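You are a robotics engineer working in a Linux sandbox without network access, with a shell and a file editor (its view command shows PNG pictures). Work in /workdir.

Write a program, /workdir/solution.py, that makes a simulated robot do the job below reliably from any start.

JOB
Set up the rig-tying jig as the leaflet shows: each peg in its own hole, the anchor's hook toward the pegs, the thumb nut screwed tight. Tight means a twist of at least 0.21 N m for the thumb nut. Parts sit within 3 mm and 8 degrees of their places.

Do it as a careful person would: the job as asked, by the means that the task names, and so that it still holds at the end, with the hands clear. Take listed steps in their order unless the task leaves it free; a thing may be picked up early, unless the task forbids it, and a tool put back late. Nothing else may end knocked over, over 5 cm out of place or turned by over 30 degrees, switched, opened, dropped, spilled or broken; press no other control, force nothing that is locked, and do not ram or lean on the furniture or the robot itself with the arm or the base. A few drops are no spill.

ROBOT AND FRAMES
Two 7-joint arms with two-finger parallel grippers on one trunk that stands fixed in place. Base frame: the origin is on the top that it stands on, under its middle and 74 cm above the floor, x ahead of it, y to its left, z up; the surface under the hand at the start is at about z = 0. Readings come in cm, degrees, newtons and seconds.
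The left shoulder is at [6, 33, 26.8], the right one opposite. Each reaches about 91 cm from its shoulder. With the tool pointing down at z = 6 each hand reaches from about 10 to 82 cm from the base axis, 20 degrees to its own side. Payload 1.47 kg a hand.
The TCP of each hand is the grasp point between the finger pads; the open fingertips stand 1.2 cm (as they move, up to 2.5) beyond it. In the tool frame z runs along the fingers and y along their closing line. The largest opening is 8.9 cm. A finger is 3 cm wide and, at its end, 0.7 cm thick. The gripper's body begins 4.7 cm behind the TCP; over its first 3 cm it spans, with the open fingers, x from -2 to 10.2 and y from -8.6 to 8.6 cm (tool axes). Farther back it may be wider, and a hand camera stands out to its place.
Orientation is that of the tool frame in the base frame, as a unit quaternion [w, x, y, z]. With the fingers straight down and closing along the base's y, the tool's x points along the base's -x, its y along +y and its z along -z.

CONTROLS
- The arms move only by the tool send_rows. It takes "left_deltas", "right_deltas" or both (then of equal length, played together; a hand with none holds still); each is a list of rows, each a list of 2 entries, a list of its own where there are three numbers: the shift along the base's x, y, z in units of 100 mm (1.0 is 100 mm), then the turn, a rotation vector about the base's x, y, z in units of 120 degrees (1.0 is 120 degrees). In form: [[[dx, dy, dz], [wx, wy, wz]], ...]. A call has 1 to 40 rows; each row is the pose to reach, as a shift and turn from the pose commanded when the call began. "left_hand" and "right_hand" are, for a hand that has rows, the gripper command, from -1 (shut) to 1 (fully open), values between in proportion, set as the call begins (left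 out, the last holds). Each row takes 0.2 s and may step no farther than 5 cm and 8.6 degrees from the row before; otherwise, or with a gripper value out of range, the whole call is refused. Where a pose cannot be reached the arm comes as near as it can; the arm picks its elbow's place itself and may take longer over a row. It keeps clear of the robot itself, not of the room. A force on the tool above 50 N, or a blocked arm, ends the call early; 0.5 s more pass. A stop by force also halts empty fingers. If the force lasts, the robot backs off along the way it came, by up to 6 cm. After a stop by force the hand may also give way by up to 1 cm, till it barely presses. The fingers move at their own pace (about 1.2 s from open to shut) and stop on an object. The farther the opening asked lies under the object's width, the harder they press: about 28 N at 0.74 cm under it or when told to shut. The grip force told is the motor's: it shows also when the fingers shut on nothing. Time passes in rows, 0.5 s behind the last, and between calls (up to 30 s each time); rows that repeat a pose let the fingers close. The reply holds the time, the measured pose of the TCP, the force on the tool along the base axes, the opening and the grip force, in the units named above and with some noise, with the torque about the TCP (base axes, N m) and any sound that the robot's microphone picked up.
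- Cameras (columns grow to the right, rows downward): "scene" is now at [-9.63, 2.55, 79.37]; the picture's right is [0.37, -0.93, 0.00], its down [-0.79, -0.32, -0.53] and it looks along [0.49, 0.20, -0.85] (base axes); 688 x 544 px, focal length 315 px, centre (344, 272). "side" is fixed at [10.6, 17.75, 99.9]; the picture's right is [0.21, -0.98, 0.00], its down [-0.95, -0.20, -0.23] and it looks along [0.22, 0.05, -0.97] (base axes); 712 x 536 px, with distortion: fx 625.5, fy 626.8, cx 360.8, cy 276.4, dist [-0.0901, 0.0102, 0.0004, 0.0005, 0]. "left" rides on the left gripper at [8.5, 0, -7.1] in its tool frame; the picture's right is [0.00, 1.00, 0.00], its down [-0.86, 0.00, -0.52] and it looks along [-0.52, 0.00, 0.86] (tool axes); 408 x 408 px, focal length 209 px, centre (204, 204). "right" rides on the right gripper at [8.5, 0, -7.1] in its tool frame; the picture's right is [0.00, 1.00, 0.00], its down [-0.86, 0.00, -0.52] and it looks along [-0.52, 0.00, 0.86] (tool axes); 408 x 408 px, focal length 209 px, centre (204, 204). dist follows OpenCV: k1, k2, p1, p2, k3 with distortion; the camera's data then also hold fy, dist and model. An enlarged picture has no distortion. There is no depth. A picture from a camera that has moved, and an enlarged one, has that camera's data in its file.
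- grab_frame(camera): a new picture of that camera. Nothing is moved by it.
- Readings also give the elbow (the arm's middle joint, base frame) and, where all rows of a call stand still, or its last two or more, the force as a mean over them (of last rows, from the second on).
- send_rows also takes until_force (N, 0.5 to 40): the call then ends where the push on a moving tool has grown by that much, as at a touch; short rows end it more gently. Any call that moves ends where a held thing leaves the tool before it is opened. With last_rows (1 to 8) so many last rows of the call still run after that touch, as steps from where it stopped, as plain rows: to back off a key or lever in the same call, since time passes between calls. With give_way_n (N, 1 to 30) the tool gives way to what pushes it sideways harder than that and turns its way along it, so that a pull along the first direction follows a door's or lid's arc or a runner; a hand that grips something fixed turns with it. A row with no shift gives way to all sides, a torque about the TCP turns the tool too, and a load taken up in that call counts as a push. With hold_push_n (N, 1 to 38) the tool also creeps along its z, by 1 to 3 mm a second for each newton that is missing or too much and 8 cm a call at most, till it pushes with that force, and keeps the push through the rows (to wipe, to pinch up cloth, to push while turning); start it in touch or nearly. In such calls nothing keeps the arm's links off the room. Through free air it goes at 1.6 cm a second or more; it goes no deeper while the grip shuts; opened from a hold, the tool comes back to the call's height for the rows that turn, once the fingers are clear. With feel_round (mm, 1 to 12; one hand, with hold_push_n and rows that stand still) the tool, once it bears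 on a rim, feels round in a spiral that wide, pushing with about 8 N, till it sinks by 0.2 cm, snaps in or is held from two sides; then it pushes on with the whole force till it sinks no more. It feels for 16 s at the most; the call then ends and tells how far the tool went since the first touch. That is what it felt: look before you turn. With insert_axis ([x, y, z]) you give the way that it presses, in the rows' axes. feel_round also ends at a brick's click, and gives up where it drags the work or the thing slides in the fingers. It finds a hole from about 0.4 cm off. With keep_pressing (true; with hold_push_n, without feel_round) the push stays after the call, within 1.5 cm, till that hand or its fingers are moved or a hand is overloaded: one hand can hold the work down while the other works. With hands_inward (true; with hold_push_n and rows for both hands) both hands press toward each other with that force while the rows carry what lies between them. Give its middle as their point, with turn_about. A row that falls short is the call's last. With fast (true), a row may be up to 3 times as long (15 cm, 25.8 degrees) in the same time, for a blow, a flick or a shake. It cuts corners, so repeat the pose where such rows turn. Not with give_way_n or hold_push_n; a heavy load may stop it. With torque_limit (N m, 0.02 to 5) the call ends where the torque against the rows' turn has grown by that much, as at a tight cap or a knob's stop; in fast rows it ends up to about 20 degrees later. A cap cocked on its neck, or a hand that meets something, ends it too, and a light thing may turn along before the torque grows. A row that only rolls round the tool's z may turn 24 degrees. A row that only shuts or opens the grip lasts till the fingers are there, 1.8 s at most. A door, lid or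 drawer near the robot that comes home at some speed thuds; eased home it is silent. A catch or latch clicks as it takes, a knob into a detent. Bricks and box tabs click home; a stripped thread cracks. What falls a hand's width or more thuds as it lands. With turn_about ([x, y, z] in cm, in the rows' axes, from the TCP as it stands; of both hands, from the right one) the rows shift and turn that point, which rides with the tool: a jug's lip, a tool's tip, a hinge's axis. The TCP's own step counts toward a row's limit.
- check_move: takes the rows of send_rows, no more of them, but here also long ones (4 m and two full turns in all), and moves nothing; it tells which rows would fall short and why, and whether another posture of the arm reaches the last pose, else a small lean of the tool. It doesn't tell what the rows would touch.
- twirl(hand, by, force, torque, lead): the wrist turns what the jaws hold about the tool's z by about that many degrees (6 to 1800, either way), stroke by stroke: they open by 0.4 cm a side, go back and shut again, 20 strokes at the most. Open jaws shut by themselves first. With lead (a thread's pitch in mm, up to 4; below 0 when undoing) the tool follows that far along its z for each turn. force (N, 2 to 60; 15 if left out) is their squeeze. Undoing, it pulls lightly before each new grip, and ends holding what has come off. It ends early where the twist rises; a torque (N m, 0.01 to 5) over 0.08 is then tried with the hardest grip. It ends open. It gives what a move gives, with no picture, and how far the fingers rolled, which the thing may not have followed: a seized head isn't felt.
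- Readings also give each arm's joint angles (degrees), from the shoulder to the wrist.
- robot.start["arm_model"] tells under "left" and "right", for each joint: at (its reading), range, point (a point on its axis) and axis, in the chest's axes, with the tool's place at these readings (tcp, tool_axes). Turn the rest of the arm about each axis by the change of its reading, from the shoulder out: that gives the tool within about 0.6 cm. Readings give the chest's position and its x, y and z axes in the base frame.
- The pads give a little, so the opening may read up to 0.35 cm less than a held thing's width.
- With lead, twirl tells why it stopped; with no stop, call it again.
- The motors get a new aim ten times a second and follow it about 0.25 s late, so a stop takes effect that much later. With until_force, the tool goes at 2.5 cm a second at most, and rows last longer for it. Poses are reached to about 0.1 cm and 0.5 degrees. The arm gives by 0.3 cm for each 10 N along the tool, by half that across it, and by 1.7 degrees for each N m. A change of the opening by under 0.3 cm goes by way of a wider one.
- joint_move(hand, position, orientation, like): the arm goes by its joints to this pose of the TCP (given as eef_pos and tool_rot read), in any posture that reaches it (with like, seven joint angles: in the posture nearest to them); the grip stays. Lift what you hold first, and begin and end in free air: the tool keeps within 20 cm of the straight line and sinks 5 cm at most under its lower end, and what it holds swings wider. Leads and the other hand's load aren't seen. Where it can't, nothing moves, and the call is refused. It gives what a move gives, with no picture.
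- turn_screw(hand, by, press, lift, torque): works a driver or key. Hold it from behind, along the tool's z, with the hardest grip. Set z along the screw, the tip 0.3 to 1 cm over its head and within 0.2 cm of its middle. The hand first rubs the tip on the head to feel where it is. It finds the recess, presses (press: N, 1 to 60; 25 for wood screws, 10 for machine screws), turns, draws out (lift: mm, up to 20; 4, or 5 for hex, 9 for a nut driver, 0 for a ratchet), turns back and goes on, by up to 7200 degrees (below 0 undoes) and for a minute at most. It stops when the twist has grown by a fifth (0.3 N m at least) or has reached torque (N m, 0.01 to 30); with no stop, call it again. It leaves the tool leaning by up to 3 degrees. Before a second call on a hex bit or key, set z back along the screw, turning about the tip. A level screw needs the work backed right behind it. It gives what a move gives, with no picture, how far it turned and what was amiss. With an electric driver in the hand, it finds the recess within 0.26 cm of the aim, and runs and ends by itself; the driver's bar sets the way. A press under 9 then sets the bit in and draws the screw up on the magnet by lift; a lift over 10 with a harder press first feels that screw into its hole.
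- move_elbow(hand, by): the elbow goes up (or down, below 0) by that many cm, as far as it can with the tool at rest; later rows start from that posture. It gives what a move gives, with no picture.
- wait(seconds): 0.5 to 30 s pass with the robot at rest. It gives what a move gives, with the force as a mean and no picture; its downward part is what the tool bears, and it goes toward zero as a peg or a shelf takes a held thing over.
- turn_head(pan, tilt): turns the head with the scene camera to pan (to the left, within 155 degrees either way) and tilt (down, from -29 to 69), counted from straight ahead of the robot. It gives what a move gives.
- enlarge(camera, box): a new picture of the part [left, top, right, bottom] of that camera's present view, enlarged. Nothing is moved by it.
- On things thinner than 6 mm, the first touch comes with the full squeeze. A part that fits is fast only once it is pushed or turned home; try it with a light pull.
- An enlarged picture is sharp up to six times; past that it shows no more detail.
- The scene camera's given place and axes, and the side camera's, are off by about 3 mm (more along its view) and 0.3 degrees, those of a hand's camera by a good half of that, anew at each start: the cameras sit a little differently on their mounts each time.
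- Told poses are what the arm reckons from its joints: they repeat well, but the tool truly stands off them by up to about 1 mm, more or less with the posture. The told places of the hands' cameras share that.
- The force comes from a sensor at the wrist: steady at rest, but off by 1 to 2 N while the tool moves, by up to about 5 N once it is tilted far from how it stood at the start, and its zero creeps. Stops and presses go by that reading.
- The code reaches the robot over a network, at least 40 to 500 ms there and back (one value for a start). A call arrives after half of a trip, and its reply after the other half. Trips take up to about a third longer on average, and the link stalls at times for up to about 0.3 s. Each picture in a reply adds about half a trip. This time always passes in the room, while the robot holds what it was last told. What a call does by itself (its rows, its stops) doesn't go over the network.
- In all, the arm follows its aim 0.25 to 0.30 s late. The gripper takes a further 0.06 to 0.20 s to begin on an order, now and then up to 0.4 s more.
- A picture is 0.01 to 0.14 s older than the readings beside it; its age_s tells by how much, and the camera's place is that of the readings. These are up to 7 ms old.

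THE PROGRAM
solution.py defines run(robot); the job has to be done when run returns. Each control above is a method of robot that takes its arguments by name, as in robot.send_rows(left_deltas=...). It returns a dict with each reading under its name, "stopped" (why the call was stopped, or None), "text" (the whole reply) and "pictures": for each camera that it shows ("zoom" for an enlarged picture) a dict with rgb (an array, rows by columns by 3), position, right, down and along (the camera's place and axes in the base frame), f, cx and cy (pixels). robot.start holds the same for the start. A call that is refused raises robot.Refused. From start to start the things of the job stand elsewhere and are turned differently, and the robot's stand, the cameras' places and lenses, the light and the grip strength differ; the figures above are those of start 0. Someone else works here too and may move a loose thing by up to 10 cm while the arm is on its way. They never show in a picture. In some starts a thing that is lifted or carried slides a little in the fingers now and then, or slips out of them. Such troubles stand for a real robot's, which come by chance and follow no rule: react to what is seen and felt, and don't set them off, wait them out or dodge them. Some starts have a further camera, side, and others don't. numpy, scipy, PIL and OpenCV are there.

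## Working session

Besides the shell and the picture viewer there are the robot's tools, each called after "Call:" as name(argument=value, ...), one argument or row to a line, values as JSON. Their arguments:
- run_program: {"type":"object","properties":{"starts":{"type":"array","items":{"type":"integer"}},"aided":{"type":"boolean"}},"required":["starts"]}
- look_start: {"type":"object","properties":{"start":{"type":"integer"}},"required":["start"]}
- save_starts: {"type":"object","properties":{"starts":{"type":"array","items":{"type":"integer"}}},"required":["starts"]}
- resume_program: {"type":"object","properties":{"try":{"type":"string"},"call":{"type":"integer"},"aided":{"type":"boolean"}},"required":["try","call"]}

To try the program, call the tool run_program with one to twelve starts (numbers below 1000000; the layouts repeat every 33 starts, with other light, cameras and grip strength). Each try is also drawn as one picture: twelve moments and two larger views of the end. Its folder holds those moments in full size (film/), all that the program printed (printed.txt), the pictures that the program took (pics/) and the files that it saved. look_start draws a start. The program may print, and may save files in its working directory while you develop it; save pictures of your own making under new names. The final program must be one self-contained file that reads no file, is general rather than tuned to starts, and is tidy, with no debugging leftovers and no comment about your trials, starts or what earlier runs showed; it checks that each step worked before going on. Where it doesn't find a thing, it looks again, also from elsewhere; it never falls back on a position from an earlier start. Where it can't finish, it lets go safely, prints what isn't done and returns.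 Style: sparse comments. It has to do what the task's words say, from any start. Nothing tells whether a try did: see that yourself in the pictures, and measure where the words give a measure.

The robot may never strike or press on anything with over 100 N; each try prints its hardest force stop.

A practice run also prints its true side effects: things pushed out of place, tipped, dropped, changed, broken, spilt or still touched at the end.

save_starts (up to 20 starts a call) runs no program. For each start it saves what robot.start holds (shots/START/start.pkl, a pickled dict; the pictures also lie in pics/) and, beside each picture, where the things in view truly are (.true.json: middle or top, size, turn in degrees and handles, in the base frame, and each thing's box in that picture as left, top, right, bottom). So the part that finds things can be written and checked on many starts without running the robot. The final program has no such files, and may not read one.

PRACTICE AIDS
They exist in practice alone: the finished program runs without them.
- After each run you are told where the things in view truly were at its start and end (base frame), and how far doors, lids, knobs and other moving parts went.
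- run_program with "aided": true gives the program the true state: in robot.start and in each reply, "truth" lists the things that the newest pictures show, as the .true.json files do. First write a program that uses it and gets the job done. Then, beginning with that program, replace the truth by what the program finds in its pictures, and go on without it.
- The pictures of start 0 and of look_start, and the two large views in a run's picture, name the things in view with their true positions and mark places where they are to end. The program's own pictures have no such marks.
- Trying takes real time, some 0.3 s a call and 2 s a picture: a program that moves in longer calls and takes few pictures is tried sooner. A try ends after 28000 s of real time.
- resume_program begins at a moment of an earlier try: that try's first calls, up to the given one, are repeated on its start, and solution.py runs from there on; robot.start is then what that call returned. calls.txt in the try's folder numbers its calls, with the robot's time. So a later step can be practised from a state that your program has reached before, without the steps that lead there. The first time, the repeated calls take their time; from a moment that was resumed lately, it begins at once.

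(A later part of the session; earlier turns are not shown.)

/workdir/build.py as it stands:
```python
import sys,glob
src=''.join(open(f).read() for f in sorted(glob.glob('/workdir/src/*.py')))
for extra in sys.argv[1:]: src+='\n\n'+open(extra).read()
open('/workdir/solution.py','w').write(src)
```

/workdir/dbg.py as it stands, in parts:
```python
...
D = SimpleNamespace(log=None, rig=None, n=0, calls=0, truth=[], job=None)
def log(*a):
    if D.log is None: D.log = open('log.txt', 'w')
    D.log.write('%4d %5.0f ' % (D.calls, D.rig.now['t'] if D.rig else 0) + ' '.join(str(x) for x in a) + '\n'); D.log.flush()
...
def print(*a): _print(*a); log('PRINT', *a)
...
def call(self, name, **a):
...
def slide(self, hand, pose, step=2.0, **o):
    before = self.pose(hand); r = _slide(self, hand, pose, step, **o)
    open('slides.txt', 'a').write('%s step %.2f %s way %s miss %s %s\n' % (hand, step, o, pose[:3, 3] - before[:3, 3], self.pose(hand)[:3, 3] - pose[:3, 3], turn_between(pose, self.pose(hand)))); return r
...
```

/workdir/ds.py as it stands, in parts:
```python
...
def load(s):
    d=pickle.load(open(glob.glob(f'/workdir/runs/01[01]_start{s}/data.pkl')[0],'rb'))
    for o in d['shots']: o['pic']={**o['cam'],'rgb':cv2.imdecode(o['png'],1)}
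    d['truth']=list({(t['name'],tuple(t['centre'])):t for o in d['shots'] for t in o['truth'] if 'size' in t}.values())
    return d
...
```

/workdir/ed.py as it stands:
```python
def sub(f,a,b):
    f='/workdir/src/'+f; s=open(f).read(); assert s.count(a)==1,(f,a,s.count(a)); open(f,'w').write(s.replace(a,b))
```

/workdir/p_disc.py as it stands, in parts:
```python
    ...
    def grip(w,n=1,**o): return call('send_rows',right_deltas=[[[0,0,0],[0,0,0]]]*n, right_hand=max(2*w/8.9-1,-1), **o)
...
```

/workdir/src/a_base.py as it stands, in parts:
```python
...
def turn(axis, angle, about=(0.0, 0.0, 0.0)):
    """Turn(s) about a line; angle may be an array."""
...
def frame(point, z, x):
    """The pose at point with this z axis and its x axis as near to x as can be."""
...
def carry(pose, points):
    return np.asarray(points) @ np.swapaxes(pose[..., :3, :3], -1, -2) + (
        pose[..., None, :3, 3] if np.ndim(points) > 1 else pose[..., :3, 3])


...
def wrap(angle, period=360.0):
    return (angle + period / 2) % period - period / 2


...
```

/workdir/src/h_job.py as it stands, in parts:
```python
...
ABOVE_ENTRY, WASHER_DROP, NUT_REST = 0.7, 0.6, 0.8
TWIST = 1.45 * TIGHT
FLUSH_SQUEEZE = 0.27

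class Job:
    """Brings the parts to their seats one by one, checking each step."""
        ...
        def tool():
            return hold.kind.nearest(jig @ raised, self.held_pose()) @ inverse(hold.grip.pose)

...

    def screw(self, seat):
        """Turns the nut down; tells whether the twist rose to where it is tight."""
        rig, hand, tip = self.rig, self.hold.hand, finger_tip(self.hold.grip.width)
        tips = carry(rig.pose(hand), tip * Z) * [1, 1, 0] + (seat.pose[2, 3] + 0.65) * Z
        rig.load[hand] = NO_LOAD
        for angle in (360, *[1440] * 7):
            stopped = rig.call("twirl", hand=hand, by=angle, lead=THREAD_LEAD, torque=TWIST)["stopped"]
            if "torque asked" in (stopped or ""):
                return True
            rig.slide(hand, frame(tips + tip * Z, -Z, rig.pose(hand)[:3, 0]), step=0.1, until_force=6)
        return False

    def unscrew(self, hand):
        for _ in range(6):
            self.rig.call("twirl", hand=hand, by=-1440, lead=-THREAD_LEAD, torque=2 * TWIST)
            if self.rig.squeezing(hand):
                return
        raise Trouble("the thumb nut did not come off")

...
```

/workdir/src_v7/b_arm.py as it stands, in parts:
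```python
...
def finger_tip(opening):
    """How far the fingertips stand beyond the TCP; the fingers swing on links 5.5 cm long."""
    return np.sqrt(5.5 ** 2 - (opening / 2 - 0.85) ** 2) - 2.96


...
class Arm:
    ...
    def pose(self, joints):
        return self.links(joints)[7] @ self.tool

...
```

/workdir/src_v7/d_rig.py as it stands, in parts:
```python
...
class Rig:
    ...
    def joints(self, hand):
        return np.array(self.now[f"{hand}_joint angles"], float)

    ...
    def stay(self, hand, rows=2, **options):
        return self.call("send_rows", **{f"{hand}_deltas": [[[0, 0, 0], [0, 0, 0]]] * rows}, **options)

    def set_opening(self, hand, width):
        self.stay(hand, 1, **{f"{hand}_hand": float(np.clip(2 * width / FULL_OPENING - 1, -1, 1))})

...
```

Call:
resume_program(
  try="031_start100",
  call=354,
  aided=true,
)

```text
start 100: the program ran to its end; ended at 903 s after 146 calls; force stops 0; side effects: none; picture: runs/033_start100/film.png
truly, at the start (base frame, cm): red peg middle [38.3, 9.4, 3.5], turned 36.0 degrees; blue peg middle [43.1, 27.6, 3.5], turned -102.0 degrees; yellow peg middle [19.7, 30.3, 3.5], turned -103.0 degrees; blue peg middle [39.1, 40.1, 2.3], turned -35.0 degrees; red peg middle [44.9, 8.0, 3.5], turned 125.0 degrees; hook anchor middle [20.1, 17.3, 3.4], turned -28.0 degrees; line guide middle [23.5, 35.5, 3.8], turned 17.0 degrees; felt pad middle [24.7, -20.5, 2.3], turned -90.0 degrees; leader spool middle [45.9, 1.9, 2.3], turned -8.0 degrees; brake disc middle [42.2, -4.0, 2.2], turned -90.0 degrees; thumb nut middle [31.2, -27.5, 2.0], turned -92.0 degrees; jig leaflet middle [62.7, 3.0, 13.3], turned -90.0 degrees; green peg middle [29.7, 32.0, 3.6], turned -90.0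 degrees; yellow reel cloth middle [62.4, 33.4, 1.4], its own corners [[54.8, 42.9, 0.1], [53.9, 26.5, 0.1], [68.3, 25.3, 0.1], [69.6, 43.9, 0.1]], 37% lying open; green bait towel middle [51.9, 53.0, 1.6], its own corners [[40.9, 44.4, 1.2], [62.0, 45.2, 0.3], [59.9, 63.2, 0.6], [43.4, 59.9, 3.9]], 37% lying open; jig base middle [30.2, 3.0, 4.2], turned -90.0 degrees
truly, at the end (base frame, cm): red peg middle [33.0, 14.9, 4.2], turned -9.0 degrees; blue peg middle [27.4, 11.4, 4.2], turned -102.0 degrees; yellow peg middle [33.0, 4.2, 4.2], turned 1.0 degrees; blue peg middle [27.4, 0.6, 4.2], turned -97.0 degrees; red peg middle [33.0, -3.0, 4.2], turned 81.0 degrees; hook anchor middle [30.2, 18.1, 4.1], turned -90.0 degrees; line guide middle [30.2, -6.7, 4.5], turned 90.0 degrees; leader spool middle [30.1, -11.7, 4.6], turned -38.0 degrees; brake disc middle [30.1, -11.7, 5.8], turned -118.0 degrees; thumb nut middle [30.1, -11.6, 6.7], turned -119.0 degrees; jig base middle [30.2, 3.0, 4.2], turned -90.0 degrees; jig kit board middle [35.2, 3.0, 1.3], turned -90.0 degrees; jig leaflet middle [62.7, 3.0, 13.3], turned -90.0 degrees; green peg middle [29.7, 32.0, 3.6], turned -90.0 degrees
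{'name': 'thumb nut', 'centre': [30.2, -11.6, 6.7], 'size': [3.0, 3.0, 1.5], 'yaw': -112.0, 'tilt': 0, 'foot_top_z': [5.9, 7.4]} free 0.000
grip 2.84 27.5 0.062 -112.0
1: 0.25/0.13 -112.0 | 2: 0.22/0.13 -113.0 | 3: 0.28/0.14 -113.0 | 4: 0.28/0.15 -114.0 | 5: 0.29/0.15 -114.0 | 6: 0.27/0.14 -115.0 | 7: 0.27/0.15 -116.0 | 8: 0.29/0.17 -116.0 | 9: 0.23/0.17 -116.0 | 10: 0.25/0.18 -117.0 | 11: 0.20/0.17 -117.0 | 12: 0.27/0.14 -117.0 | 13: 0.23/0.17 -118.0 | 14: 0.26/0.18 -118.0 | 15: 0.23/0.16 -118.0 | 16: 0.17/0.14 -118.0 | 17: 0.24/0.16 -118.0 | 18: 0.24/0.15 -118.0 | 19: 0.17/0.15 -118.0 | 20: 0.21/0.14 -119.0 | 21: 0.16/0.15 -119.0 | 22: 0.18/0.13 -119.0 | 23: 0.13/0.12 -119.0 | 24: 0.16/0.10 -119.0 | 
open -119.0 0.000
```

```bash
cd /workdir && cat > p_tight2.py <<'E'
import numpy as np
def run(robot):
    s = robot.start
    hand = min(("left", "right"), key=lambda h: s[h + "_eef_pos"][2])
    def nut():
        r = robot.grab_frame(camera=hand)
        t = [t for t in r["truth"] if t["name"] == "thumb nut" and "yaw" in t][0]
        return t["yaw"]
    print("start", nut())
    for q in (0.05, 0.1, 0.15, 0.2, 0.25, 0.3, 0.3, 0.35, 0.4, 0.45, 0.5, 0.6, 0.7, 0.9):
        r = robot.twirl(hand=hand, by=90, lead=1.25, torque=q)
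        print(q, nut(), str(r["stopped"])[:90], [l for l in r["text"].split("\n") if l.startswith(("fingers rolled", "strokes", "heard", "twist"))])
E
cp p_tight2.py solution.py
```

```text
(no output)
```

Call:
resume_program(
  try="031_start100",
  call=352,
  aided=true,
)

```text
start 100: the program ran to its end; ended at 960 s after 29 calls; force stops 0; side effects: none; picture: runs/034_start100/film.png
truly, at the start (base frame, cm): red peg middle [38.3, 9.4, 3.5], turned 36.0 degrees; blue peg middle [43.1, 27.6, 3.5], turned -102.0 degrees; yellow peg middle [19.7, 30.3, 3.5], turned -103.0 degrees; blue peg middle [39.1, 40.1, 2.3], turned -35.0 degrees; red peg middle [44.9, 8.0, 3.5], turned 125.0 degrees; hook anchor middle [20.1, 17.3, 3.4], turned -28.0 degrees; line guide middle [23.5, 35.5, 3.8], turned 17.0 degrees; felt pad middle [24.7, -20.5, 2.3], turned -90.0 degrees; leader spool middle [45.9, 1.9, 2.3], turned -8.0 degrees; brake disc middle [42.2, -4.0, 2.2], turned -90.0 degrees; thumb nut middle [31.2, -27.5, 2.0], turned -92.0 degrees; jig leaflet middle [62.7, 3.0, 13.3], turned -90.0 degrees; green peg middle [29.7, 32.0, 3.6], turned -90.0 degrees; yellow reel cloth middle [62.4, 33.4, 1.4], its own corners [[54.8, 42.9, 0.1], [53.9, 26.5, 0.1], [68.3, 25.3, 0.1], [69.6, 43.9, 0.1]], 37% lying open; green bait towel middle [51.9, 53.0, 1.6], its own corners [[40.9, 44.4, 1.2], [62.0, 45.2, 0.3], [59.9, 63.2, 0.6], [43.4, 59.9, 3.9]], 37% lying open; jig base middle [30.2, 3.0, 4.2], turned -90.0 degrees
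truly, at the end (base frame, cm): red peg middle [33.0, 15.0, 4.2], turned -9.0 degrees; blue peg middle [27.4, 11.4, 4.2], turned -102.0 degrees; yellow peg middle [33.0, 4.2, 4.2], turned 1.0 degrees; blue peg middle [27.3, 0.6, 4.2], turned -97.0 degrees; red peg middle [33.0, -3.0, 4.2], turned 81.0 degrees; hook anchor middle [30.2, 18.2, 4.1], turned -90.0 degrees; line guide middle [30.2, -6.6, 4.5], turned 90.0 degrees; felt pad middle [30.1, -11.5, 3.3], turned -61.0 degrees; leader spool middle [30.1, -11.6, 4.6], turned -38.0 degrees; brake disc middle [30.1, -11.6, 5.8], turned -117.0 degrees; thumb nut middle [30.1, -11.6, 6.7], turned -129.0 degrees; jig base middle [30.2, 3.0, 4.2], turned -90.0 degrees; jig kit board middle [35.2, 3.0, 1.3], turned -90.0 degrees; jig leaflet middle [62.7, 3.0, 13.3], turned -90.0 degrees; green peg middle [29.7, 32.0, 3.6], turned -90.0 degrees
start -92.0
0.05 -92.0 the twist at the wrist rose to the torque asked for ['fingers rolled: 0.0', 'strokes: 2']
0.1 -94.0 the twist at the wrist rose to the torque asked for ['fingers rolled: 0.0', 'strokes: 2']
0.15 -100.0 the twist at the wrist rose to the torque asked for ['fingers rolled: 1.0', 'strokes: 2']
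0.2 -105.0 the twist at the wrist rose to the torque asked for ['fingers rolled: 1.0', 'strokes: 2']
0.25 -111.0 the twist at the wrist rose to the torque asked for ['fingers rolled: 1.0', 'strokes: 2']
0.3 -114.0 the twist at the wrist rose to the torque asked for ['fingers rolled: 1.0', 'strokes: 2']
0.3 -114.0 the twist at the wrist rose to the torque asked for ['fingers rolled: 0.0', 'strokes: 2']
0.35 -115.0 None ['fingers rolled: 90.0', 'strokes: 2']
0.4 -116.0 None ['fingers rolled: 90.0', 'strokes: 2']
0.45 -124.0 None ['fingers rolled: 90.0', 'strokes: 2']
0.5 -125.0 None ['fingers rolled: 90.0', 'strokes: 2']
0.6 -125.0 None ['fingers rolled: 90.0', 'strokes: 2']
0.7 -125.0 None ['fingers rolled: 90.0', 'strokes: 2']
0.9 -129.0 None ['fingers rolled: 90.0', 'strokes: 2']
```

```bash
cd /workdir; python - <<'E'
import glob,re,collections
rows=[]
for f in sorted(glob.glob('runs/0[23]*/log.txt')):
    t=open(f).read()
    tw=re.findall(r"twirl \{'by': (-?\d+)\} stopped: (\w+).*?rolled: ([-\d.]+)",t)
    fo=[float(x) for x in re.findall(r"taken, opening [\d.]+ force ([\d.]+)",t)]
    if tw and fo: rows.append((max(fo),len(tw),sum(float(r) for _,_,r in tw),f.split('/')[1]))
rows.sort()
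print(len(rows)); print(rows[:6]); print(rows[-4:])
print(collections.Counter(r[1] for r in rows))
print(sorted((r[2],r[0],r[3]) for r in rows)[:4]); print(sorted((r[2],r[0],r[3]) for r in rows)[-8:])
E
```

```text
60
[(19.2, 3, 2178.0, '031_start103'), (20.0, 3, 2186.0, '031_start108'), (20.9, 3, 2168.0, '030_start113'), (21.0, 3, 2168.0, '020_start49'), (21.1, 4, 2205.0, '030_start107'), (21.5, 6, 3563.0, '022_start11')]
[(28.0, 3, 2173.0, '023_start74'), (28.0, 3, 2173.0, '024_start66'), (28.1, 4, 2170.0, '031_start100'), (28.2, 3, 2187.0, '020_start42')]
Counter({3: 46, 4: 11, 6: 2, 12: 1})
[(2138.0, 26.2, '020_start7'), (2139.0, 25.9, '031_start110'), (2139.0, 26.5, '030_start106'), (2139.0, 26.6, '030_start78')]
[(2198.0, 22.9, '031_start118'), (2205.0, 21.1, '030_start107'), (2207.0, 22.1, '022_start17'), (2280.0, 22.4, '021_start18'), (2563.0, 22.7, '021_start12'), (3144.0, 22.7, '021_start17'), (3328.0, 22.9, '024_start109'), (3563.0, 21.5, '022_start11')]
```

```bash
cd /workdir && for r in 022_start11 024_start109 021_start17 021_start12 021_start18 030_start107; do echo "$r: $(grep "twirl" runs/$r/log.txt | sed 's/ \+/ /g; s/.*twirl {.by.: \([-0-9]*\)} stopped: \(.\{4,48\}\).* pos \[ *[-0-9.]* *[-0-9.]* *\([-0-9.]*\) *\].*rolled: \([-0-9.]*\).*/[\1 \2 z\3 r\4]/; s/the twist at the wrist rose to the torque asked/TQ/' | tr '\n' ' ')"; done | cut -c1-500; grep -h "taken, opening" runs/031_*/log.txt | awk '{print $5, $7}' | sort -n | awk '$1>1.8 && $1<2.1' | tr '\n' ';'; echo; for r in runs/031_*; do grep -h "finger_force" $r/texts.txt | awk '{if ($2>m) m=$2} END {printf "%s ", m}'; done
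```

```text
022_start11: [360 None z9.55 r360.0] [1440 None z8.69 r1080.0] [1440 None z8.78 r900.0] [1440 None z9.05 r413.0] [1440 None z9.11 r751.0] [1440 TQ  z8.94 r59.0] 
024_start109: [360 None z9.61 r360.0] [1440 None z8.84 r930.0] [1440 None z8.88 r905.0] [1440 None z9. r383.0] [1440 None z9.11 r480.0] [1440 TQ  z9.07 r270.0] 
021_start17: [360 None z10.01 r360.0] [1440 None z8.78 r970.0] [1440 None z8.82 r906.0] [1440 None z9.01 r404.0] [1440 TQ  z9.19 r480.0] [-1440 None z9.33 r-940.0] [-1440 None z9.68 r-900.0] [-1440 it has come off its thread and is still held z10.26 r-360.0] [360 None z9.65 r360.0] [1440 None z8.72 r1060.0] [1440 None z8.86 r803.0] [1440 TQ  z9.05 r1.0] 
021_start12: [360 None z9.56 r360.0] [1440 None z8.75 r1050.0] [1440 None z8.88 r828.0] [1440 TQ  z9.01 r325.0] 
021_start18: [360 None z9.53 r360.0] [1440 None z8.66 r910.0] [1440 None z8.74 r900.0] [1440 TQ  z9.02 r110.0] 
030_start107: [360 None z9.54 r360.0] [1440 None z8.73 r910.0] [1440 None z8.65 r900.0] [1440 TQ  z9.03 r35.0] 
1.99 18.5;1.99 18.9;1.99 19.0;1.99 22.9;1.99 23.5;1.99 25.2;1.99 26.3;2.0 18.2;2.0 19.3;2.0 22.9;2.0 25.0;2.0 25.2;2.0 25.3;2.0 28.1;
25.5 25.6 18.7 12.3 19.6 25.7 7.9 24.2 26.5 26.5 22.3 26.3 
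```

```bash
cd /workdir && PYTHONPATH=. python - <<'E'
from ed import sub
sub('h_job.py', """TWIST = 1.45 * TIGHT
""", """CHECK_TWIST, SNUG_TWIST = 1.2 * TIGHT, 2 * TIGHT
""")
sub('h_job.py', '''    def screw(self, seat):
        """Turns the nut down; tells whether the twist rose to where it is tight."""
''', '''    def twirl(self, hand, angle, torque):
        """Tells whether the twist rose to this torque."""
        reply = self.rig.call("twirl", hand=hand, by=angle, lead=float(np.sign(angle)) * THREAD_LEAD, torque=torque)
        return "torque asked" in (reply["stopped"] or "")

    def screw(self, seat):
        """Turns the nut down and as snug as the fingers can; tells whether it then stands the twist of a tight nut."""
''')
sub('h_job.py', """            stopped = rig.call("twirl", hand=hand, by=angle, lead=THREAD_LEAD, torque=TWIST)["stopped"]
            if "torque asked" in (stopped or ""):
                return True
""", """            if self.twirl(hand, angle, CHECK_TWIST):
                self.twirl(hand, 90, SNUG_TWIST)
                if self.twirl(hand, 90, CHECK_TWIST):
                    return True
""")
sub('h_job.py', """            self.rig.call("twirl", hand=hand, by=-1440, lead=-THREAD_LEAD, torque=2 * TWIST)
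""", """            self.twirl(hand, -1440, 1.5 * SNUG_TWIST)
""")
E
cat > p_nut.py <<'E'
_seats = seats
def seats(pegs): return _seats(pegs)[-4:]
def nut_yaw(job, hand):
    r = job.rig.robot.grab_frame(camera=hand)
    return [t['yaw'] for t in r['truth'] if t['name'] == 'thumb nut' and 'yaw' in t]
_twirl = Job.twirl
def twirl(self, hand, angle, torque):
    r = _twirl(self, hand, angle, torque)
    log('NUT', angle, '%.2f' % torque, r, nut_yaw(self, hand), [l for l in D.text.split('\n') if l.startswith('fingers rolled')]); return r
Job.twirl = twirl
def screw(self, seat):
    rig, hand, tip = self.rig, self.hold.hand, finger_tip(self.hold.grip.width)
    tips = carry(rig.pose(hand), tip * Z) * [1, 1, 0] + (seat.pose[2, 3] + 0.65) * Z
    rig.load[hand] = NO_LOAD
    for angle in (360, *[1440] * 7):
        if self.twirl(hand, angle, 0.1): break
        rig.slide(hand, frame(tips + tip * Z, -Z, rig.pose(hand)[:3, 0]), step=0.1, until_force=6)
    for angle, torque in ((90, 0.15), (90, 0.2), (90, CHECK_TWIST), (90, SNUG_TWIST), (90, CHECK_TWIST), (90, SNUG_TWIST), (180, SNUG_TWIST), (90, CHECK_TWIST)):
        self.twirl(hand, angle, torque)
    rig.set_opening(hand, 0); rig.stay(hand, 4); log('NUT grip', rig.now[hand + '_finger_force'])
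    return True
Job.screw = screw
E
python build.py dbg.py p_nut.py
```

```text
(no output)
```

Call:
run_program(
  starts=[103,108,113,11,109,17,74],
  aided=true,
)

```text
start 103: the program ran to its end; ended at 584 s after 202 calls; force stops 0; side effects: none; picture: runs/035_start103/film.png
truly, at the start (base frame, cm): red peg middle [23.8, 33.1, 3.5], turned 12.0 degrees; blue peg middle [39.0, 31.2, 3.5], turned -158.0 degrees; yellow peg middle [17.6, 48.0, 2.3], turned -42.0 degrees; blue peg middle [39.6, 9.7, 3.5], turned 165.0 degrees; red peg middle [38.8, 42.6, 3.5], turned 74.0 degrees; hook anchor middle [44.5, 36.7, 3.4], turned -142.0 degrees; line guide middle [47.2, 24.2, 3.8], turned 33.0 degrees; felt pad middle [24.7, -10.5, 2.3], turned -90.0 degrees; leader spool middle [44.3, -14.4, 2.3], turned -127.0 degrees; brake disc middle [42.2, 6.0, 2.2], turned -90.0 degrees; thumb nut middle [20.5, 5.6, 2.0], turned 42.0 degrees; green peg middle [29.7, 42.0, 3.6], turned -90.0 degrees; jig leaflet middle [63.0, 13.1, 13.3], turned -89.0 degrees; green bait towel middle [51.9, 63.0, 1.6], its own corners [[40.9, 54.4, 1.2], [62.0, 55.2, 0.3], [59.9, 73.2, 0.6], [43.4, 69.9, 3.9]], 37% lying open; jig base middle [30.2, 13.0, 4.2], turned -90.0 degrees; jig kit board middle [35.2, 13.0, 1.3], turned -90.0 degrees
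truly, at the end (base frame, cm): red peg middle [23.8, 33.1, 3.5], turned 12.0 degrees; blue peg middle [39.0, 31.2, 3.5], turned -158.0 degrees; yellow peg middle [17.6, 48.0, 2.3], turned -42.0 degrees; blue peg middle [39.6, 9.7, 3.5], turned 165.0 degrees; red peg middle [38.8, 42.6, 3.5], turned 74.0 degrees; hook anchor middle [44.5, 36.7, 3.4], turned -142.0 degrees; line guide middle [47.2, 24.2, 3.8], turned 33.0 degrees; felt pad middle [30.1, -1.6, 3.3], turned -93.0 degrees; leader spool middle [30.2, -1.6, 4.6], turned -128.0 degrees; brake disc middle [30.2, -1.6, 5.8], turned -5.0 degrees; thumb nut middle [30.1, -1.6, 6.7], turned 4.0 degrees; red boot sock middle [17.7, 64.4, 0.5], its own corners (two of the hem, then the upper outer ends) [[35.8, 60.0, 0.8], [18.4, 72.8, 0.3], [-1.6, 62.8, 0.3], [2.0, 56.5, 1.2]], the middle of its top edge [20.5, 63.3, 0.6], 100% lying open; red boot sock middle [17.7, 58.1, 0.3], its own corners (two of the hem, then the upper outer ends) [[35.8, 53.7, 0.6], [18.3, 66.5, 0.1], [-1.7, 56.6, 0.2], [2.0, 50.0, 0.6]], the middle of its top edge [20.5, 56.9, 0.2], 100% lying open
Trying again: the brake disc can't be put there as it is held.
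The jig is set up.

start 108: the program ran to its end; ended at 562 s after 189 calls; force stops 0; side effects: none; picture: runs/035_start108/film.png
truly, at the start (base frame, cm): red peg middle [21.4, 24.0, 3.5], turned 93.0 degrees; blue peg middle [49.3, 26.6, 3.5], turned -42.0 degrees; yellow peg middle [41.6, 23.3, 3.5], turned -79.0 degrees; blue peg middle [44.3, 36.2, 3.5], turned 123.0 degrees; red peg middle [20.7, 10.7, 3.5], turned -58.0 degrees; hook anchor middle [18.3, 39.2, 2.2], turned -65.0 degrees; line guide middle [41.7, -15.6, 3.8], turned 65.0 degrees; felt pad middle [24.7, -20.5, 2.3], turned -90.0 degrees; leader spool middle [16.4, -24.8, 1.1], turned 66.0 degrees; brake disc middle [42.2, -4.0, 2.2], turned -90.0 degrees; thumb nut middle [15.0, -1.9, 0.8], turned 25.0 degrees; green peg middle [29.7, 32.0, 3.6], turned -90.0 degrees; jig kit board middle [35.2, 3.0, 1.3], turned -90.0 degrees; jig base middle [30.2, 3.0, 4.2], turned -90.0 degrees; jig leaflet middle [62.7, 3.0, 13.3], turned -90.0 degrees; yellow reel cloth middle [62.4, 33.5, 1.4], its own corners [[54.8, 42.9, 0.1], [53.9, 26.5, 0.1], [68.3, 25.3, 0.1], [69.6, 43.9, 0.1]], 37% lying open
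truly, at the end (base frame, cm): red peg middle [21.4, 24.0, 3.5], turned 93.0 degrees; blue peg middle [49.3, 26.6, 3.5], turned -42.0 degrees; yellow peg middle [41.6, 23.3, 3.5], turned -79.0 degrees; blue peg middle [44.3, 36.2, 3.5], turned 123.0 degrees; red peg middle [20.7, 10.7, 3.5], turned -58.0 degrees; hook anchor middle [18.3, 39.2, 2.2], turned -65.0 degrees; line guide middle [41.7, -15.6, 3.8], turned 65.0 degrees; felt pad middle [30.1, -11.6, 3.3], turned -74.0 degrees; leader spool middle [30.1, -11.5, 4.6], turned 67.0 degrees; brake disc middle [30.2, -11.6, 5.8], turned -102.0 degrees; thumb nut middle [30.1, -11.6, 6.7], turned 17.0 degrees; red boot sock middle [17.7, 54.4, 0.5], its own corners (two of the hem, then the upper outer ends) [[35.7, 50.1, 0.8], [18.3, 62.8, 0.3], [-1.6, 52.8, 0.3], [2.0, 46.5, 1.2]], the middle of its top edge [20.5, 53.3, 0.6], 100% lying open; red boot sock middle [17.7, 48.1, 0.3], its own corners (two of the hem, then the upper outer ends) [[35.8, 43.8, 0.6], [18.3, 56.5, 0.1], [-1.8, 46.6, 0.2], [2.0, 40.0, 0.6]], the middle of its top edge [20.5, 47.0, 0.2], 100% lying open
The jig is set up.

start 113: the program ran to its end; ended at 555 s after 180 calls; force stops 0; side effects: none; picture: runs/035_start113/film.png
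truly, at the start (base frame, cm): red peg middle [16.8, 55.8, 2.3], turned -95.0 degrees; blue peg middle [46.8, 49.0, 3.5], turned -118.0 degrees; yellow peg middle [17.7, 30.1, 2.3], turned 91.0 degrees; blue peg middle [19.8, 36.7, 3.5], turned -121.0 degrees; red peg middle [15.0, 43.5, 2.3], turned 125.0 degrees; hook anchor middle [48.7, 44.9, 3.4], turned 2.0 degrees; line guide middle [27.6, 56.9, 3.8], turned -145.0 degrees; felt pad middle [24.7, -0.5, 2.3], turned -90.0 degrees; leader spool middle [17.1, -0.9, 1.8], turned 26.0 degrees; brake disc middle [42.2, 16.0, 2.2], turned -90.0 degrees; thumb nut middle [46.8, -0.7, 2.0], turned 90.0 degrees; jig leaflet middle [62.7, 23.0, 13.3], turned -90.0 degrees; jig base middle [30.2, 23.0, 4.2], turned -90.0 degrees; jig kit board middle [35.2, 23.0, 1.3], turned -90.0 degrees; red boot sock middle [17.7, 74.4, 0.5], its own corners (two of the hem, then the upper outer ends) [[35.8, 70.0, 0.8], [18.4, 82.8, 0.3], [-1.6, 72.8, 0.3], [2.0, 66.5, 1.2]], the middle of its top edge [20.5, 73.3, 0.6], 100% lying open; red boot sock middle [17.7, 68.1, 0.3], its own corners (two of the hem, then the upper outer ends) [[35.8, 63.7, 0.6], [18.3, 76.5, 0.1], [-1.7, 66.6, 0.2], [2.0, 60.0, 0.6]], the middle of its top edge [20.5, 66.9, 0.2], 100% lying open
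truly, at the end (base frame, cm): red peg middle [16.8, 55.8, 2.3], turned -95.0 degrees; blue peg middle [46.8, 49.0, 3.5], turned -118.0 degrees; yellow peg middle [17.7, 30.1, 2.3], turned 91.0 degrees; blue peg middle [19.8, 36.7, 3.5], turned -121.0 degrees; red peg middle [15.0, 43.5, 2.3], turned 125.0 degrees; hook anchor middle [48.7, 44.9, 3.4], turned 2.0 degrees; line guide middle [27.6, 56.9, 3.8], turned -145.0 degrees; felt pad middle [30.1, 8.4, 3.3], turned -76.0 degrees; leader spool middle [30.2, 8.4, 4.6], turned 52.0 degrees; brake disc middle [30.2, 8.4, 5.8], turned -98.0 degrees; thumb nut middle [30.2, 8.4, 6.7], turned 65.0 degrees; red boot sock middle [17.7, 74.4, 0.5], its own corners (two of the hem, then the upper outer ends) [[35.8, 70.0, 0.8], [18.4, 82.8, 0.3], [-1.6, 72.8, 0.3], [2.0, 66.5, 1.2]], the middle of its top edge [20.5, 73.3, 0.6], 100% lying open; red boot sock middle [17.7, 68.1, 0.3], its own corners (two of the hem, then the upper outer ends) [[35.8, 63.7, 0.6], [18.3, 76.5, 0.1], [-1.7, 66.6, 0.2], [2.0, 60.0, 0.6]], the middle of its top edge [20.5, 66.9, 0.2], 100% lying open; green peg middle [29.7, 52.0, 3.6], turned -90.0 degrees
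The jig is set up.

start 11: the program ran to its end; ended at 548 s after 186 calls; force stops 0; side effects: none; picture: runs/035_start11/film.png
truly, at the start (base frame, cm): red peg middle [49.3, 21.2, 3.5], turned -150.0 degrees; blue peg middle [46.7, 26.8, 3.5], turned 110.0 degrees; yellow peg middle [17.2, 25.9, 2.3], turned -134.0 degrees; blue peg middle [43.2, 33.0, 3.5], turned 130.0 degrees; red peg middle [15.9, 1.8, 2.3], turned -8.0 degrees; hook anchor middle [16.3, -3.7, 2.2], turned 72.0 degrees; line guide middle [48.7, 4.6, 3.8], turned 6.0 degrees; felt pad middle [24.7, -20.5, 2.3], turned -90.0 degrees; leader spool middle [31.5, -28.5, 2.3], turned 55.0 degrees; brake disc middle [42.2, -4.0, 2.2], turned -90.0 degrees; thumb nut middle [30.5, -18.9, 2.0], turned -48.0 degrees; green peg middle [29.7, 32.0, 3.6], turned -90.0 degrees; jig kit board middle [35.2, 3.0, 1.3], turned -90.0 degrees; jig leaflet middle [62.7, 3.0, 13.3], turned -90.0 degrees; jig base middle [30.2, 3.0, 4.2], turned -90.0 degrees; yellow reel cloth middle [62.4, 33.5, 1.4], its own corners [[54.8, 42.9, 0.1], [53.9, 26.5, 0.1], [68.3, 25.3, 0.1], [69.6, 43.9, 0.1]], 37% lying open
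truly, at the end (base frame, cm): red peg middle [49.3, 21.2, 3.5], turned -150.0 degrees; blue peg middle [46.7, 26.8, 3.5], turned 110.0 degrees; yellow peg middle [17.2, 25.9, 2.3], turned -134.0 degrees; blue peg middle [43.2, 33.0, 3.5], turned 130.0 degrees; red peg middle [15.9, 1.8, 2.3], turned -8.0 degrees; hook anchor middle [16.3, -3.7, 2.2], turned 72.0 degrees; line guide middle [48.7, 4.6, 3.8], turned 6.0 degrees; felt pad middle [30.2, -11.6, 3.3], turned -74.0 degrees; leader spool middle [30.2, -11.6, 4.6], turned 122.0 degrees; brake disc middle [30.2, -11.5, 5.8], turned -149.0 degrees; thumb nut middle [30.1, -11.5, 6.7], turned -69.0 degrees; red boot sock middle [17.7, 54.4, 0.5], its own corners (two of the hem, then the upper outer ends) [[35.7, 50.1, 0.8], [18.3, 62.8, 0.3], [-1.6, 52.8, 0.3], [2.0, 46.5, 1.2]], the middle of its top edge [20.5, 53.3, 0.6], 100% lying open; red boot sock middle [17.7, 48.1, 0.3], its own corners (two of the hem, then the upper outer ends) [[35.8, 43.8, 0.6], [18.3, 56.5, 0.1], [-1.8, 46.6, 0.2], [2.0, 40.0, 0.6]], the middle of its top edge [20.5, 47.0, 0.2], 100% lying open
The jig is set up.

start 109: the program ran to its end; ended at 575 s after 191 calls; force stops 0; side effects: none; picture: runs/035_start109/film.png
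truly, at the start (base frame, cm): red peg middle [14.4, 20.5, 2.3], turned 54.0 degrees; blue peg middle [17.1, 18.3, 0.7], turned 62.0 degrees; yellow peg middle [41.6, 28.3, 3.5], turned -109.0 degrees; blue peg middle [39.6, 16.4, 3.5], turned 24.0 degrees; red peg middle [21.9, 7.7, 3.5], turned 73.0 degrees; hook anchor middle [49.1, 2.6, 3.4], turned -6.0 degrees; line guide middle [39.0, -20.9, 3.8], turned 143.0 degrees; felt pad middle [24.7, -20.5, 2.3], turned -90.0 degrees; leader spool middle [15.5, -19.5, 1.1], turned 82.0 degrees; brake disc middle [42.2, -4.0, 2.2], turned -90.0 degrees; thumb nut middle [44.3, -9.4, 2.0], turned -56.0 degrees; green peg middle [29.7, 32.0, 3.6], turned -90.0 degrees; jig kit board middle [35.2, 3.0, 1.3], turned -90.0 degrees; jig base middle [30.2, 3.0, 4.2], turned -90.0 degrees; jig leaflet middle [62.7, 3.0, 13.3], turned -90.0 degrees; yellow reel cloth middle [62.4, 33.5, 1.4], its own corners [[54.8, 42.9, 0.1], [53.9, 26.5, 0.1], [68.3, 25.3, 0.1], [69.6, 43.9, 0.1]], 37% lying open
truly, at the end (base frame, cm): red peg middle [14.4, 20.5, 2.3], turned 54.0 degrees; blue peg middle [17.1, 18.3, 0.7], turned 62.0 degrees; yellow peg middle [41.6, 28.3, 3.5], turned -109.0 degrees; blue peg middle [39.6, 16.4, 3.5], turned 24.0 degrees; red peg middle [21.9, 7.7, 3.5], turned 73.0 degrees; hook anchor middle [49.1, 2.6, 3.4], turned -6.0 degrees; line guide middle [39.0, -20.9, 3.8], turned 143.0 degrees; felt pad middle [30.2, -11.6, 3.3], turned -74.0 degrees; leader spool middle [30.2, -11.6, 4.6], turned 80.0 degrees; brake disc middle [30.2, -11.5, 5.8], turned -121.0 degrees; thumb nut middle [30.1, -11.5, 6.7], turned -93.0 degrees; red boot sock middle [17.7, 54.4, 0.5], its own corners (two of the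 hem, then the upper outer ends) [[35.7, 50.1, 0.8], [18.3, 62.8, 0.3], [-1.6, 52.8, 0.3], [2.0, 46.5, 1.2]], the middle of its top edge [20.5, 53.3, 0.6], 100% lying open; red boot sock middle [17.7, 48.1, 0.3], its own corners (two of the hem, then the upper outer ends) [[35.8, 43.8, 0.6], [18.3, 56.5, 0.1], [-1.8, 46.6, 0.2], [2.0, 40.0, 0.6]], the middle of its top edge [20.5, 47.0, 0.2], 100% lying open
The jig is set up.

start 17: the program ran to its end; ended at 562 s after 188 calls; force stops 0; side effects: none; picture: runs/035_start17/film.png
truly, at the start (base frame, cm): red peg middle [17.4, 31.8, 2.3], turned 162.0 degrees; blue peg middle [24.1, 23.0, 1.9], turned -66.0 degrees; yellow peg middle [45.8, 7.9, 3.5], turned -100.0 degrees; blue peg middle [16.0, 4.0, 2.3], turned 166.0 degrees; red peg middle [19.5, 38.0, 2.3], turned 101.0 degrees; hook anchor middle [16.8, 12.0, 2.2], turned -2.0 degrees; line guide middle [39.9, 26.1, 3.8], turned 165.0 degrees; felt pad middle [24.7, -20.5, 2.3], turned -90.0 degrees; leader spool middle [36.9, -28.2, 2.3], turned 39.0 degrees; brake disc middle [42.2, -4.0, 2.2], turned -90.0 degrees; thumb nut middle [17.8, -8.4, 1.0], turned 163.0 degrees; green bait towel middle [51.9, 53.0, 1.6], its own corners [[40.9, 44.4, 1.2], [62.0, 45.2, 0.3], [59.9, 63.2, 0.6], [43.4, 59.9, 3.9]], 37% lying open; jig leaflet middle [62.7, 3.0, 13.3], turned -90.0 degrees; yellow reel cloth middle [62.4, 33.4, 1.4], its own corners [[54.8, 42.9, 0.1], [53.9, 26.5, 0.1], [68.3, 25.3, 0.1], [69.6, 43.9, 0.1]], 37% lying open; green peg middle [29.7, 32.0, 3.6], turned -90.0 degrees; jig base middle [30.2, 3.0, 4.2], turned -90.0 degrees
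truly, at the end (base frame, cm): red peg middle [17.4, 31.8, 2.3], turned 162.0 degrees; blue peg middle [24.1, 23.1, 1.9], turned -66.0 degrees; yellow peg middle [45.8, 7.9, 3.5], turned -100.0 degrees; blue peg middle [16.0, 4.0, 2.3], turned 166.0 degrees; red peg middle [19.5, 38.0, 2.3], turned 101.0 degrees; hook anchor middle [16.8, 12.0, 2.2], turned -2.0 degrees; line guide middle [39.9, 26.1, 3.8], turned 165.0 degrees; felt pad middle [30.1, -11.6, 3.3], turned -77.0 degrees; leader spool middle [30.2, -11.6, 4.6], turned 51.0 degrees; brake disc middle [30.1, -11.6, 5.8], turned -114.0 degrees; thumb nut middle [30.2, -11.6, 6.7], turned 169.0 degrees; red boot sock middle [17.7, 54.4, 0.5], its own corners (two of the hem, then the upper outer ends) [[35.8, 50.0, 0.8], [18.4, 62.8, 0.3], [-1.6, 52.8, 0.3], [2.0, 46.5, 1.2]], the middle of its top edge [20.5, 53.3, 0.6], 100% lying open; red boot sock middle [17.7, 48.1, 0.3], its own corners (two of the hem, then the upper outer ends) [[35.8, 43.7, 0.6], [18.3, 56.5, 0.1], [-1.7, 46.6, 0.2], [2.0, 40.0, 0.6]], the middle of its top edge [20.5, 46.9, 0.2], 100% lying open
The jig is set up.

start 74: the program ran to its end; ended at 557 s after 186 calls; force stops 0; side effects: none; picture: runs/035_start74/film.png
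truly, at the start (base frame, cm): red peg middle [15.6, 21.1, 2.3], turned 58.0 degrees; blue peg middle [32.3, 36.7, 3.5], turned -36.0 degrees; yellow peg middle [47.4, 18.5, 3.5], turned -38.0 degrees; blue peg middle [47.4, 24.8, 3.5], turned -145.0 degrees; red peg middle [45.7, 21.7, 3.5], turned -32.0 degrees; hook anchor middle [37.0, 40.7, 1.0], turned 40.0 degrees; line guide middle [41.8, 13.3, 3.8], turned -105.0 degrees; felt pad middle [24.7, -20.5, 2.3], turned -90.0 degrees; leader spool middle [30.7, -29.6, 2.3], turned -40.0 degrees; brake disc middle [42.2, -4.0, 2.2], turned -90.0 degrees; thumb nut middle [42.9, -18.9, 2.0], turned 60.0 degrees; green peg middle [29.7, 32.0, 3.6], turned -90.0 degrees; jig base middle [30.2, 3.0, 4.2], turned -90.0 degrees; jig kit board middle [35.2, 3.0, 1.3], turned -90.0 degrees; jig leaflet middle [62.7, 3.1, 13.3], turned -90.0 degrees; yellow reel cloth middle [62.4, 33.5, 1.4], its own corners [[54.8, 42.9, 0.1], [53.9, 26.5, 0.1], [68.3, 25.3, 0.1], [69.6, 43.9, 0.1]], 37% lying open
truly, at the end (base frame, cm): red peg middle [15.6, 21.1, 2.3], turned 58.0 degrees; blue peg middle [32.3, 36.7, 3.5], turned -36.0 degrees; yellow peg middle [47.4, 18.5, 3.5], turned -38.0 degrees; blue peg middle [47.4, 24.8, 3.5], turned -145.0 degrees; red peg middle [45.7, 21.7, 3.5], turned -32.0 degrees; hook anchor middle [37.0, 40.7, 1.0], turned 40.0 degrees; line guide middle [41.8, 13.3, 3.8], turned -105.0 degrees; felt pad middle [30.1, -11.6, 3.3], turned -92.0 degrees; leader spool middle [30.2, -11.5, 4.6], turned -13.0 degrees; brake disc middle [30.1, -11.5, 5.8], turned -114.0 degrees; thumb nut middle [30.1, -11.5, 6.7], turned 34.0 degrees; red boot sock middle [17.7, 54.4, 0.5], its own corners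 (two of the hem, then the upper outer ends) [[35.7, 50.1, 0.8], [18.3, 62.8, 0.3], [-1.6, 52.8, 0.3], [2.0, 46.5, 1.2]], the middle of its top edge [20.5, 53.3, 0.6], 100% lying open; red boot sock middle [17.7, 48.1, 0.3], its own corners (two of the hem, then the upper outer ends) [[35.8, 43.8, 0.6], [18.3, 56.5, 0.1], [-1.8, 46.6, 0.2], [2.0, 40.0, 0.6]], the middle of its top edge [20.5, 47.0, 0.2], 100% lying open
The jig is set up.
```

```bash
cd /workdir; for r in runs/035_*; do echo "$r: $(grep " NUT" $r/log.txt | sed "s/.*NUT //; s/\['fingers rolled: \([-0-9]*\).*/r\1/; s/True/T/; s/False/f/; s/\.0\]/]/" | tr '\n' '|')"; done; grep -h SOUND runs/035_*/log.txt
```

```text
runs/035_start103: 360 0.10 f [60] r360|1440 0.10 f [160] r980|1440 0.10 T [39] r824|90 0.15 T [33] r1|90 0.20 T [29] r1|90 0.25 T [27] r1|90 0.42 f [20] r90|90 0.25 T [20] r1|90 0.42 f [20] r90|180 0.42 f [4] r180|90 0.25 T [4] r10|grip 20.8|
runs/035_start108: 360 0.10 f [44] r360|1440 0.10 f [94] r1030|1440 0.10 T [36] r771|90 0.15 T [31] r1|90 0.20 T [26] r1|90 0.25 T [21] r1|90 0.42 f [20] r90|90 0.25 T [19] r1|90 0.42 f [19] r90|180 0.42 f [18] r180|90 0.25 f [17] r90|grip 20.6|
runs/035_start109: 360 0.10 f [-70] r360|1440 0.10 f [-8] r1020|1440 0.10 T [-76] r772|90 0.15 T [-80] r1|90 0.20 T [-86] r1|90 0.25 T [-89] r1|90 0.42 f [-90] r90|90 0.25 T [-90] r1|90 0.42 f [-91] r90|180 0.42 f [-93] r180|90 0.25 T [-93] r1|grip 23.1|
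runs/035_start11: 360 0.10 f [-45] r360|1440 0.10 f [5] r1030|1440 0.10 T [-50] r771|90 0.15 T [-55] r1|90 0.20 T [-60] r1|90 0.25 T [-66] r1|90 0.42 f [-68] r90|90 0.25 T [-68] r1|90 0.42 f [-68] r90|180 0.42 f [-69] r180|90 0.25 T [-69] r1|grip 23.0|
runs/035_start113: 360 0.10 f [90] r360|1440 0.10 f [170] r1000|1440 0.10 T [81] r800|90 0.15 T [79] r1|90 0.20 T [77] r1|90 0.25 T [73] r1|90 0.42 f [68] r90|90 0.25 T [67] r1|90 0.42 f [66] r90|180 0.42 f [65] r180|90 0.25 T [65] r1|grip 21.9|
runs/035_start17: 360 0.10 f [-168] r360|1440 0.10 f [-49] r960|1440 0.10 T [179] r824|90 0.15 T [175] r0|90 0.20 T [172] r1|90 0.25 T [172] r1|90 0.42 f [171] r90|90 0.25 T [171] r1|90 0.42 f [170] r90|180 0.42 f [169] r180|90 0.25 T [169] r1|grip 22.6|
runs/035_start74: 360 0.10 f [60] r360|1440 0.10 f [-151] r930|1440 0.10 T [57] r851|90 0.15 T [50] r1|90 0.20 T [46] r1|90 0.25 T [42] r1|90 0.42 f [36] r90|90 0.25 T [36] r1|90 0.42 f [35] r90|180 0.42 f [34] r180|90 0.25 T [34] r1|grip 27.9|
```

```bash
cd /workdir && cat > p_nut.py <<'E'
_seats = seats
def seats(pegs): return _seats(pegs)[-4:]
def nut_yaw(job, hand):
    r = job.rig.robot.grab_frame(camera=hand)
    return [t['yaw'] for t in r['truth'] if t['name'] == 'thumb nut' and 'yaw' in t][0]
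def screw(self, seat):
    rig, hand, tip = self.rig, self.hold.hand, finger_tip(self.hold.grip.width)
    tips = carry(rig.pose(hand), tip * Z) * [1, 1, 0] + (seat.pose[2, 3] + 0.65) * Z
    rig.load[hand] = NO_LOAD
    for angle in (360, *[1440] * 7):
        if self.twirl(hand, angle, 0.1): break
        rig.slide(hand, frame(tips + tip * Z, -Z, rig.pose(hand)[:3, 0]), step=0.1, until_force=6)
    y0 = nut_yaw(self, hand)
    def note(tag, *more): log('NUT', tag, '%d' % wrap(y0 - nut_yaw(self, hand)), *more)
    self.twirl(hand, 90, 0.15); note('.15')
    note('.25', self.twirl(hand, 90, CHECK_TWIST))
    note('snug', self.twirl(hand, 90, SNUG_TWIST))
    sense = np.sign(rig.arms[hand].axis[6] @ rig.arms[hand].tool[:3, 2])
    def centre(j, dz=0):
        rig.set_opening(hand, 4.0)
        for _ in range(2):
            roll = np.clip(sense * (j - rig.joints(hand)[6]), -170, 170)
            rig.slide(hand, frame(tips + (tip + dz) * Z, -Z, (rig.pose(hand) @ turn(Z, roll))[:3, 0]), step=0.1)
        rig.set_opening(hand, 0); rig.stay(hand, 2)
    def roll(step, n, **o):
        return rig.call('send_rows', **{hand + '_deltas': [[[0, 0, 0], [0, 0, -step * (i + 1) / 120]] for i in range(n)]}, **o)
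    def done(): rig.set_opening(hand, 4.0)
    centre(-sense * 60)
    tz = [roll(1.0, 3)[hand + '_wrist_torque'][2] for _ in range(16)]
    note('steps', 'grip', rig.now[hand + '_finger_force'], ' '.join('%d' % (100 * t) for t in tz))
    roll(1.0, 40); note('slow')
    centre(-sense * 60); roll(5, 24); note('mid')
    centre(-sense * 60, -0.4); roll(2, 40); note('deep')
    centre(-sense * 60); roll(22, 6); note('fast')
    done()
    for _ in range(2): note('tw360', self.twirl(hand, 360, 1.0))
    note('.25', self.twirl(hand, 90, CHECK_TWIST))
    return True
Job.screw = screw
E
python build.py dbg.py p_nut.py
```

```text
(no output)
```

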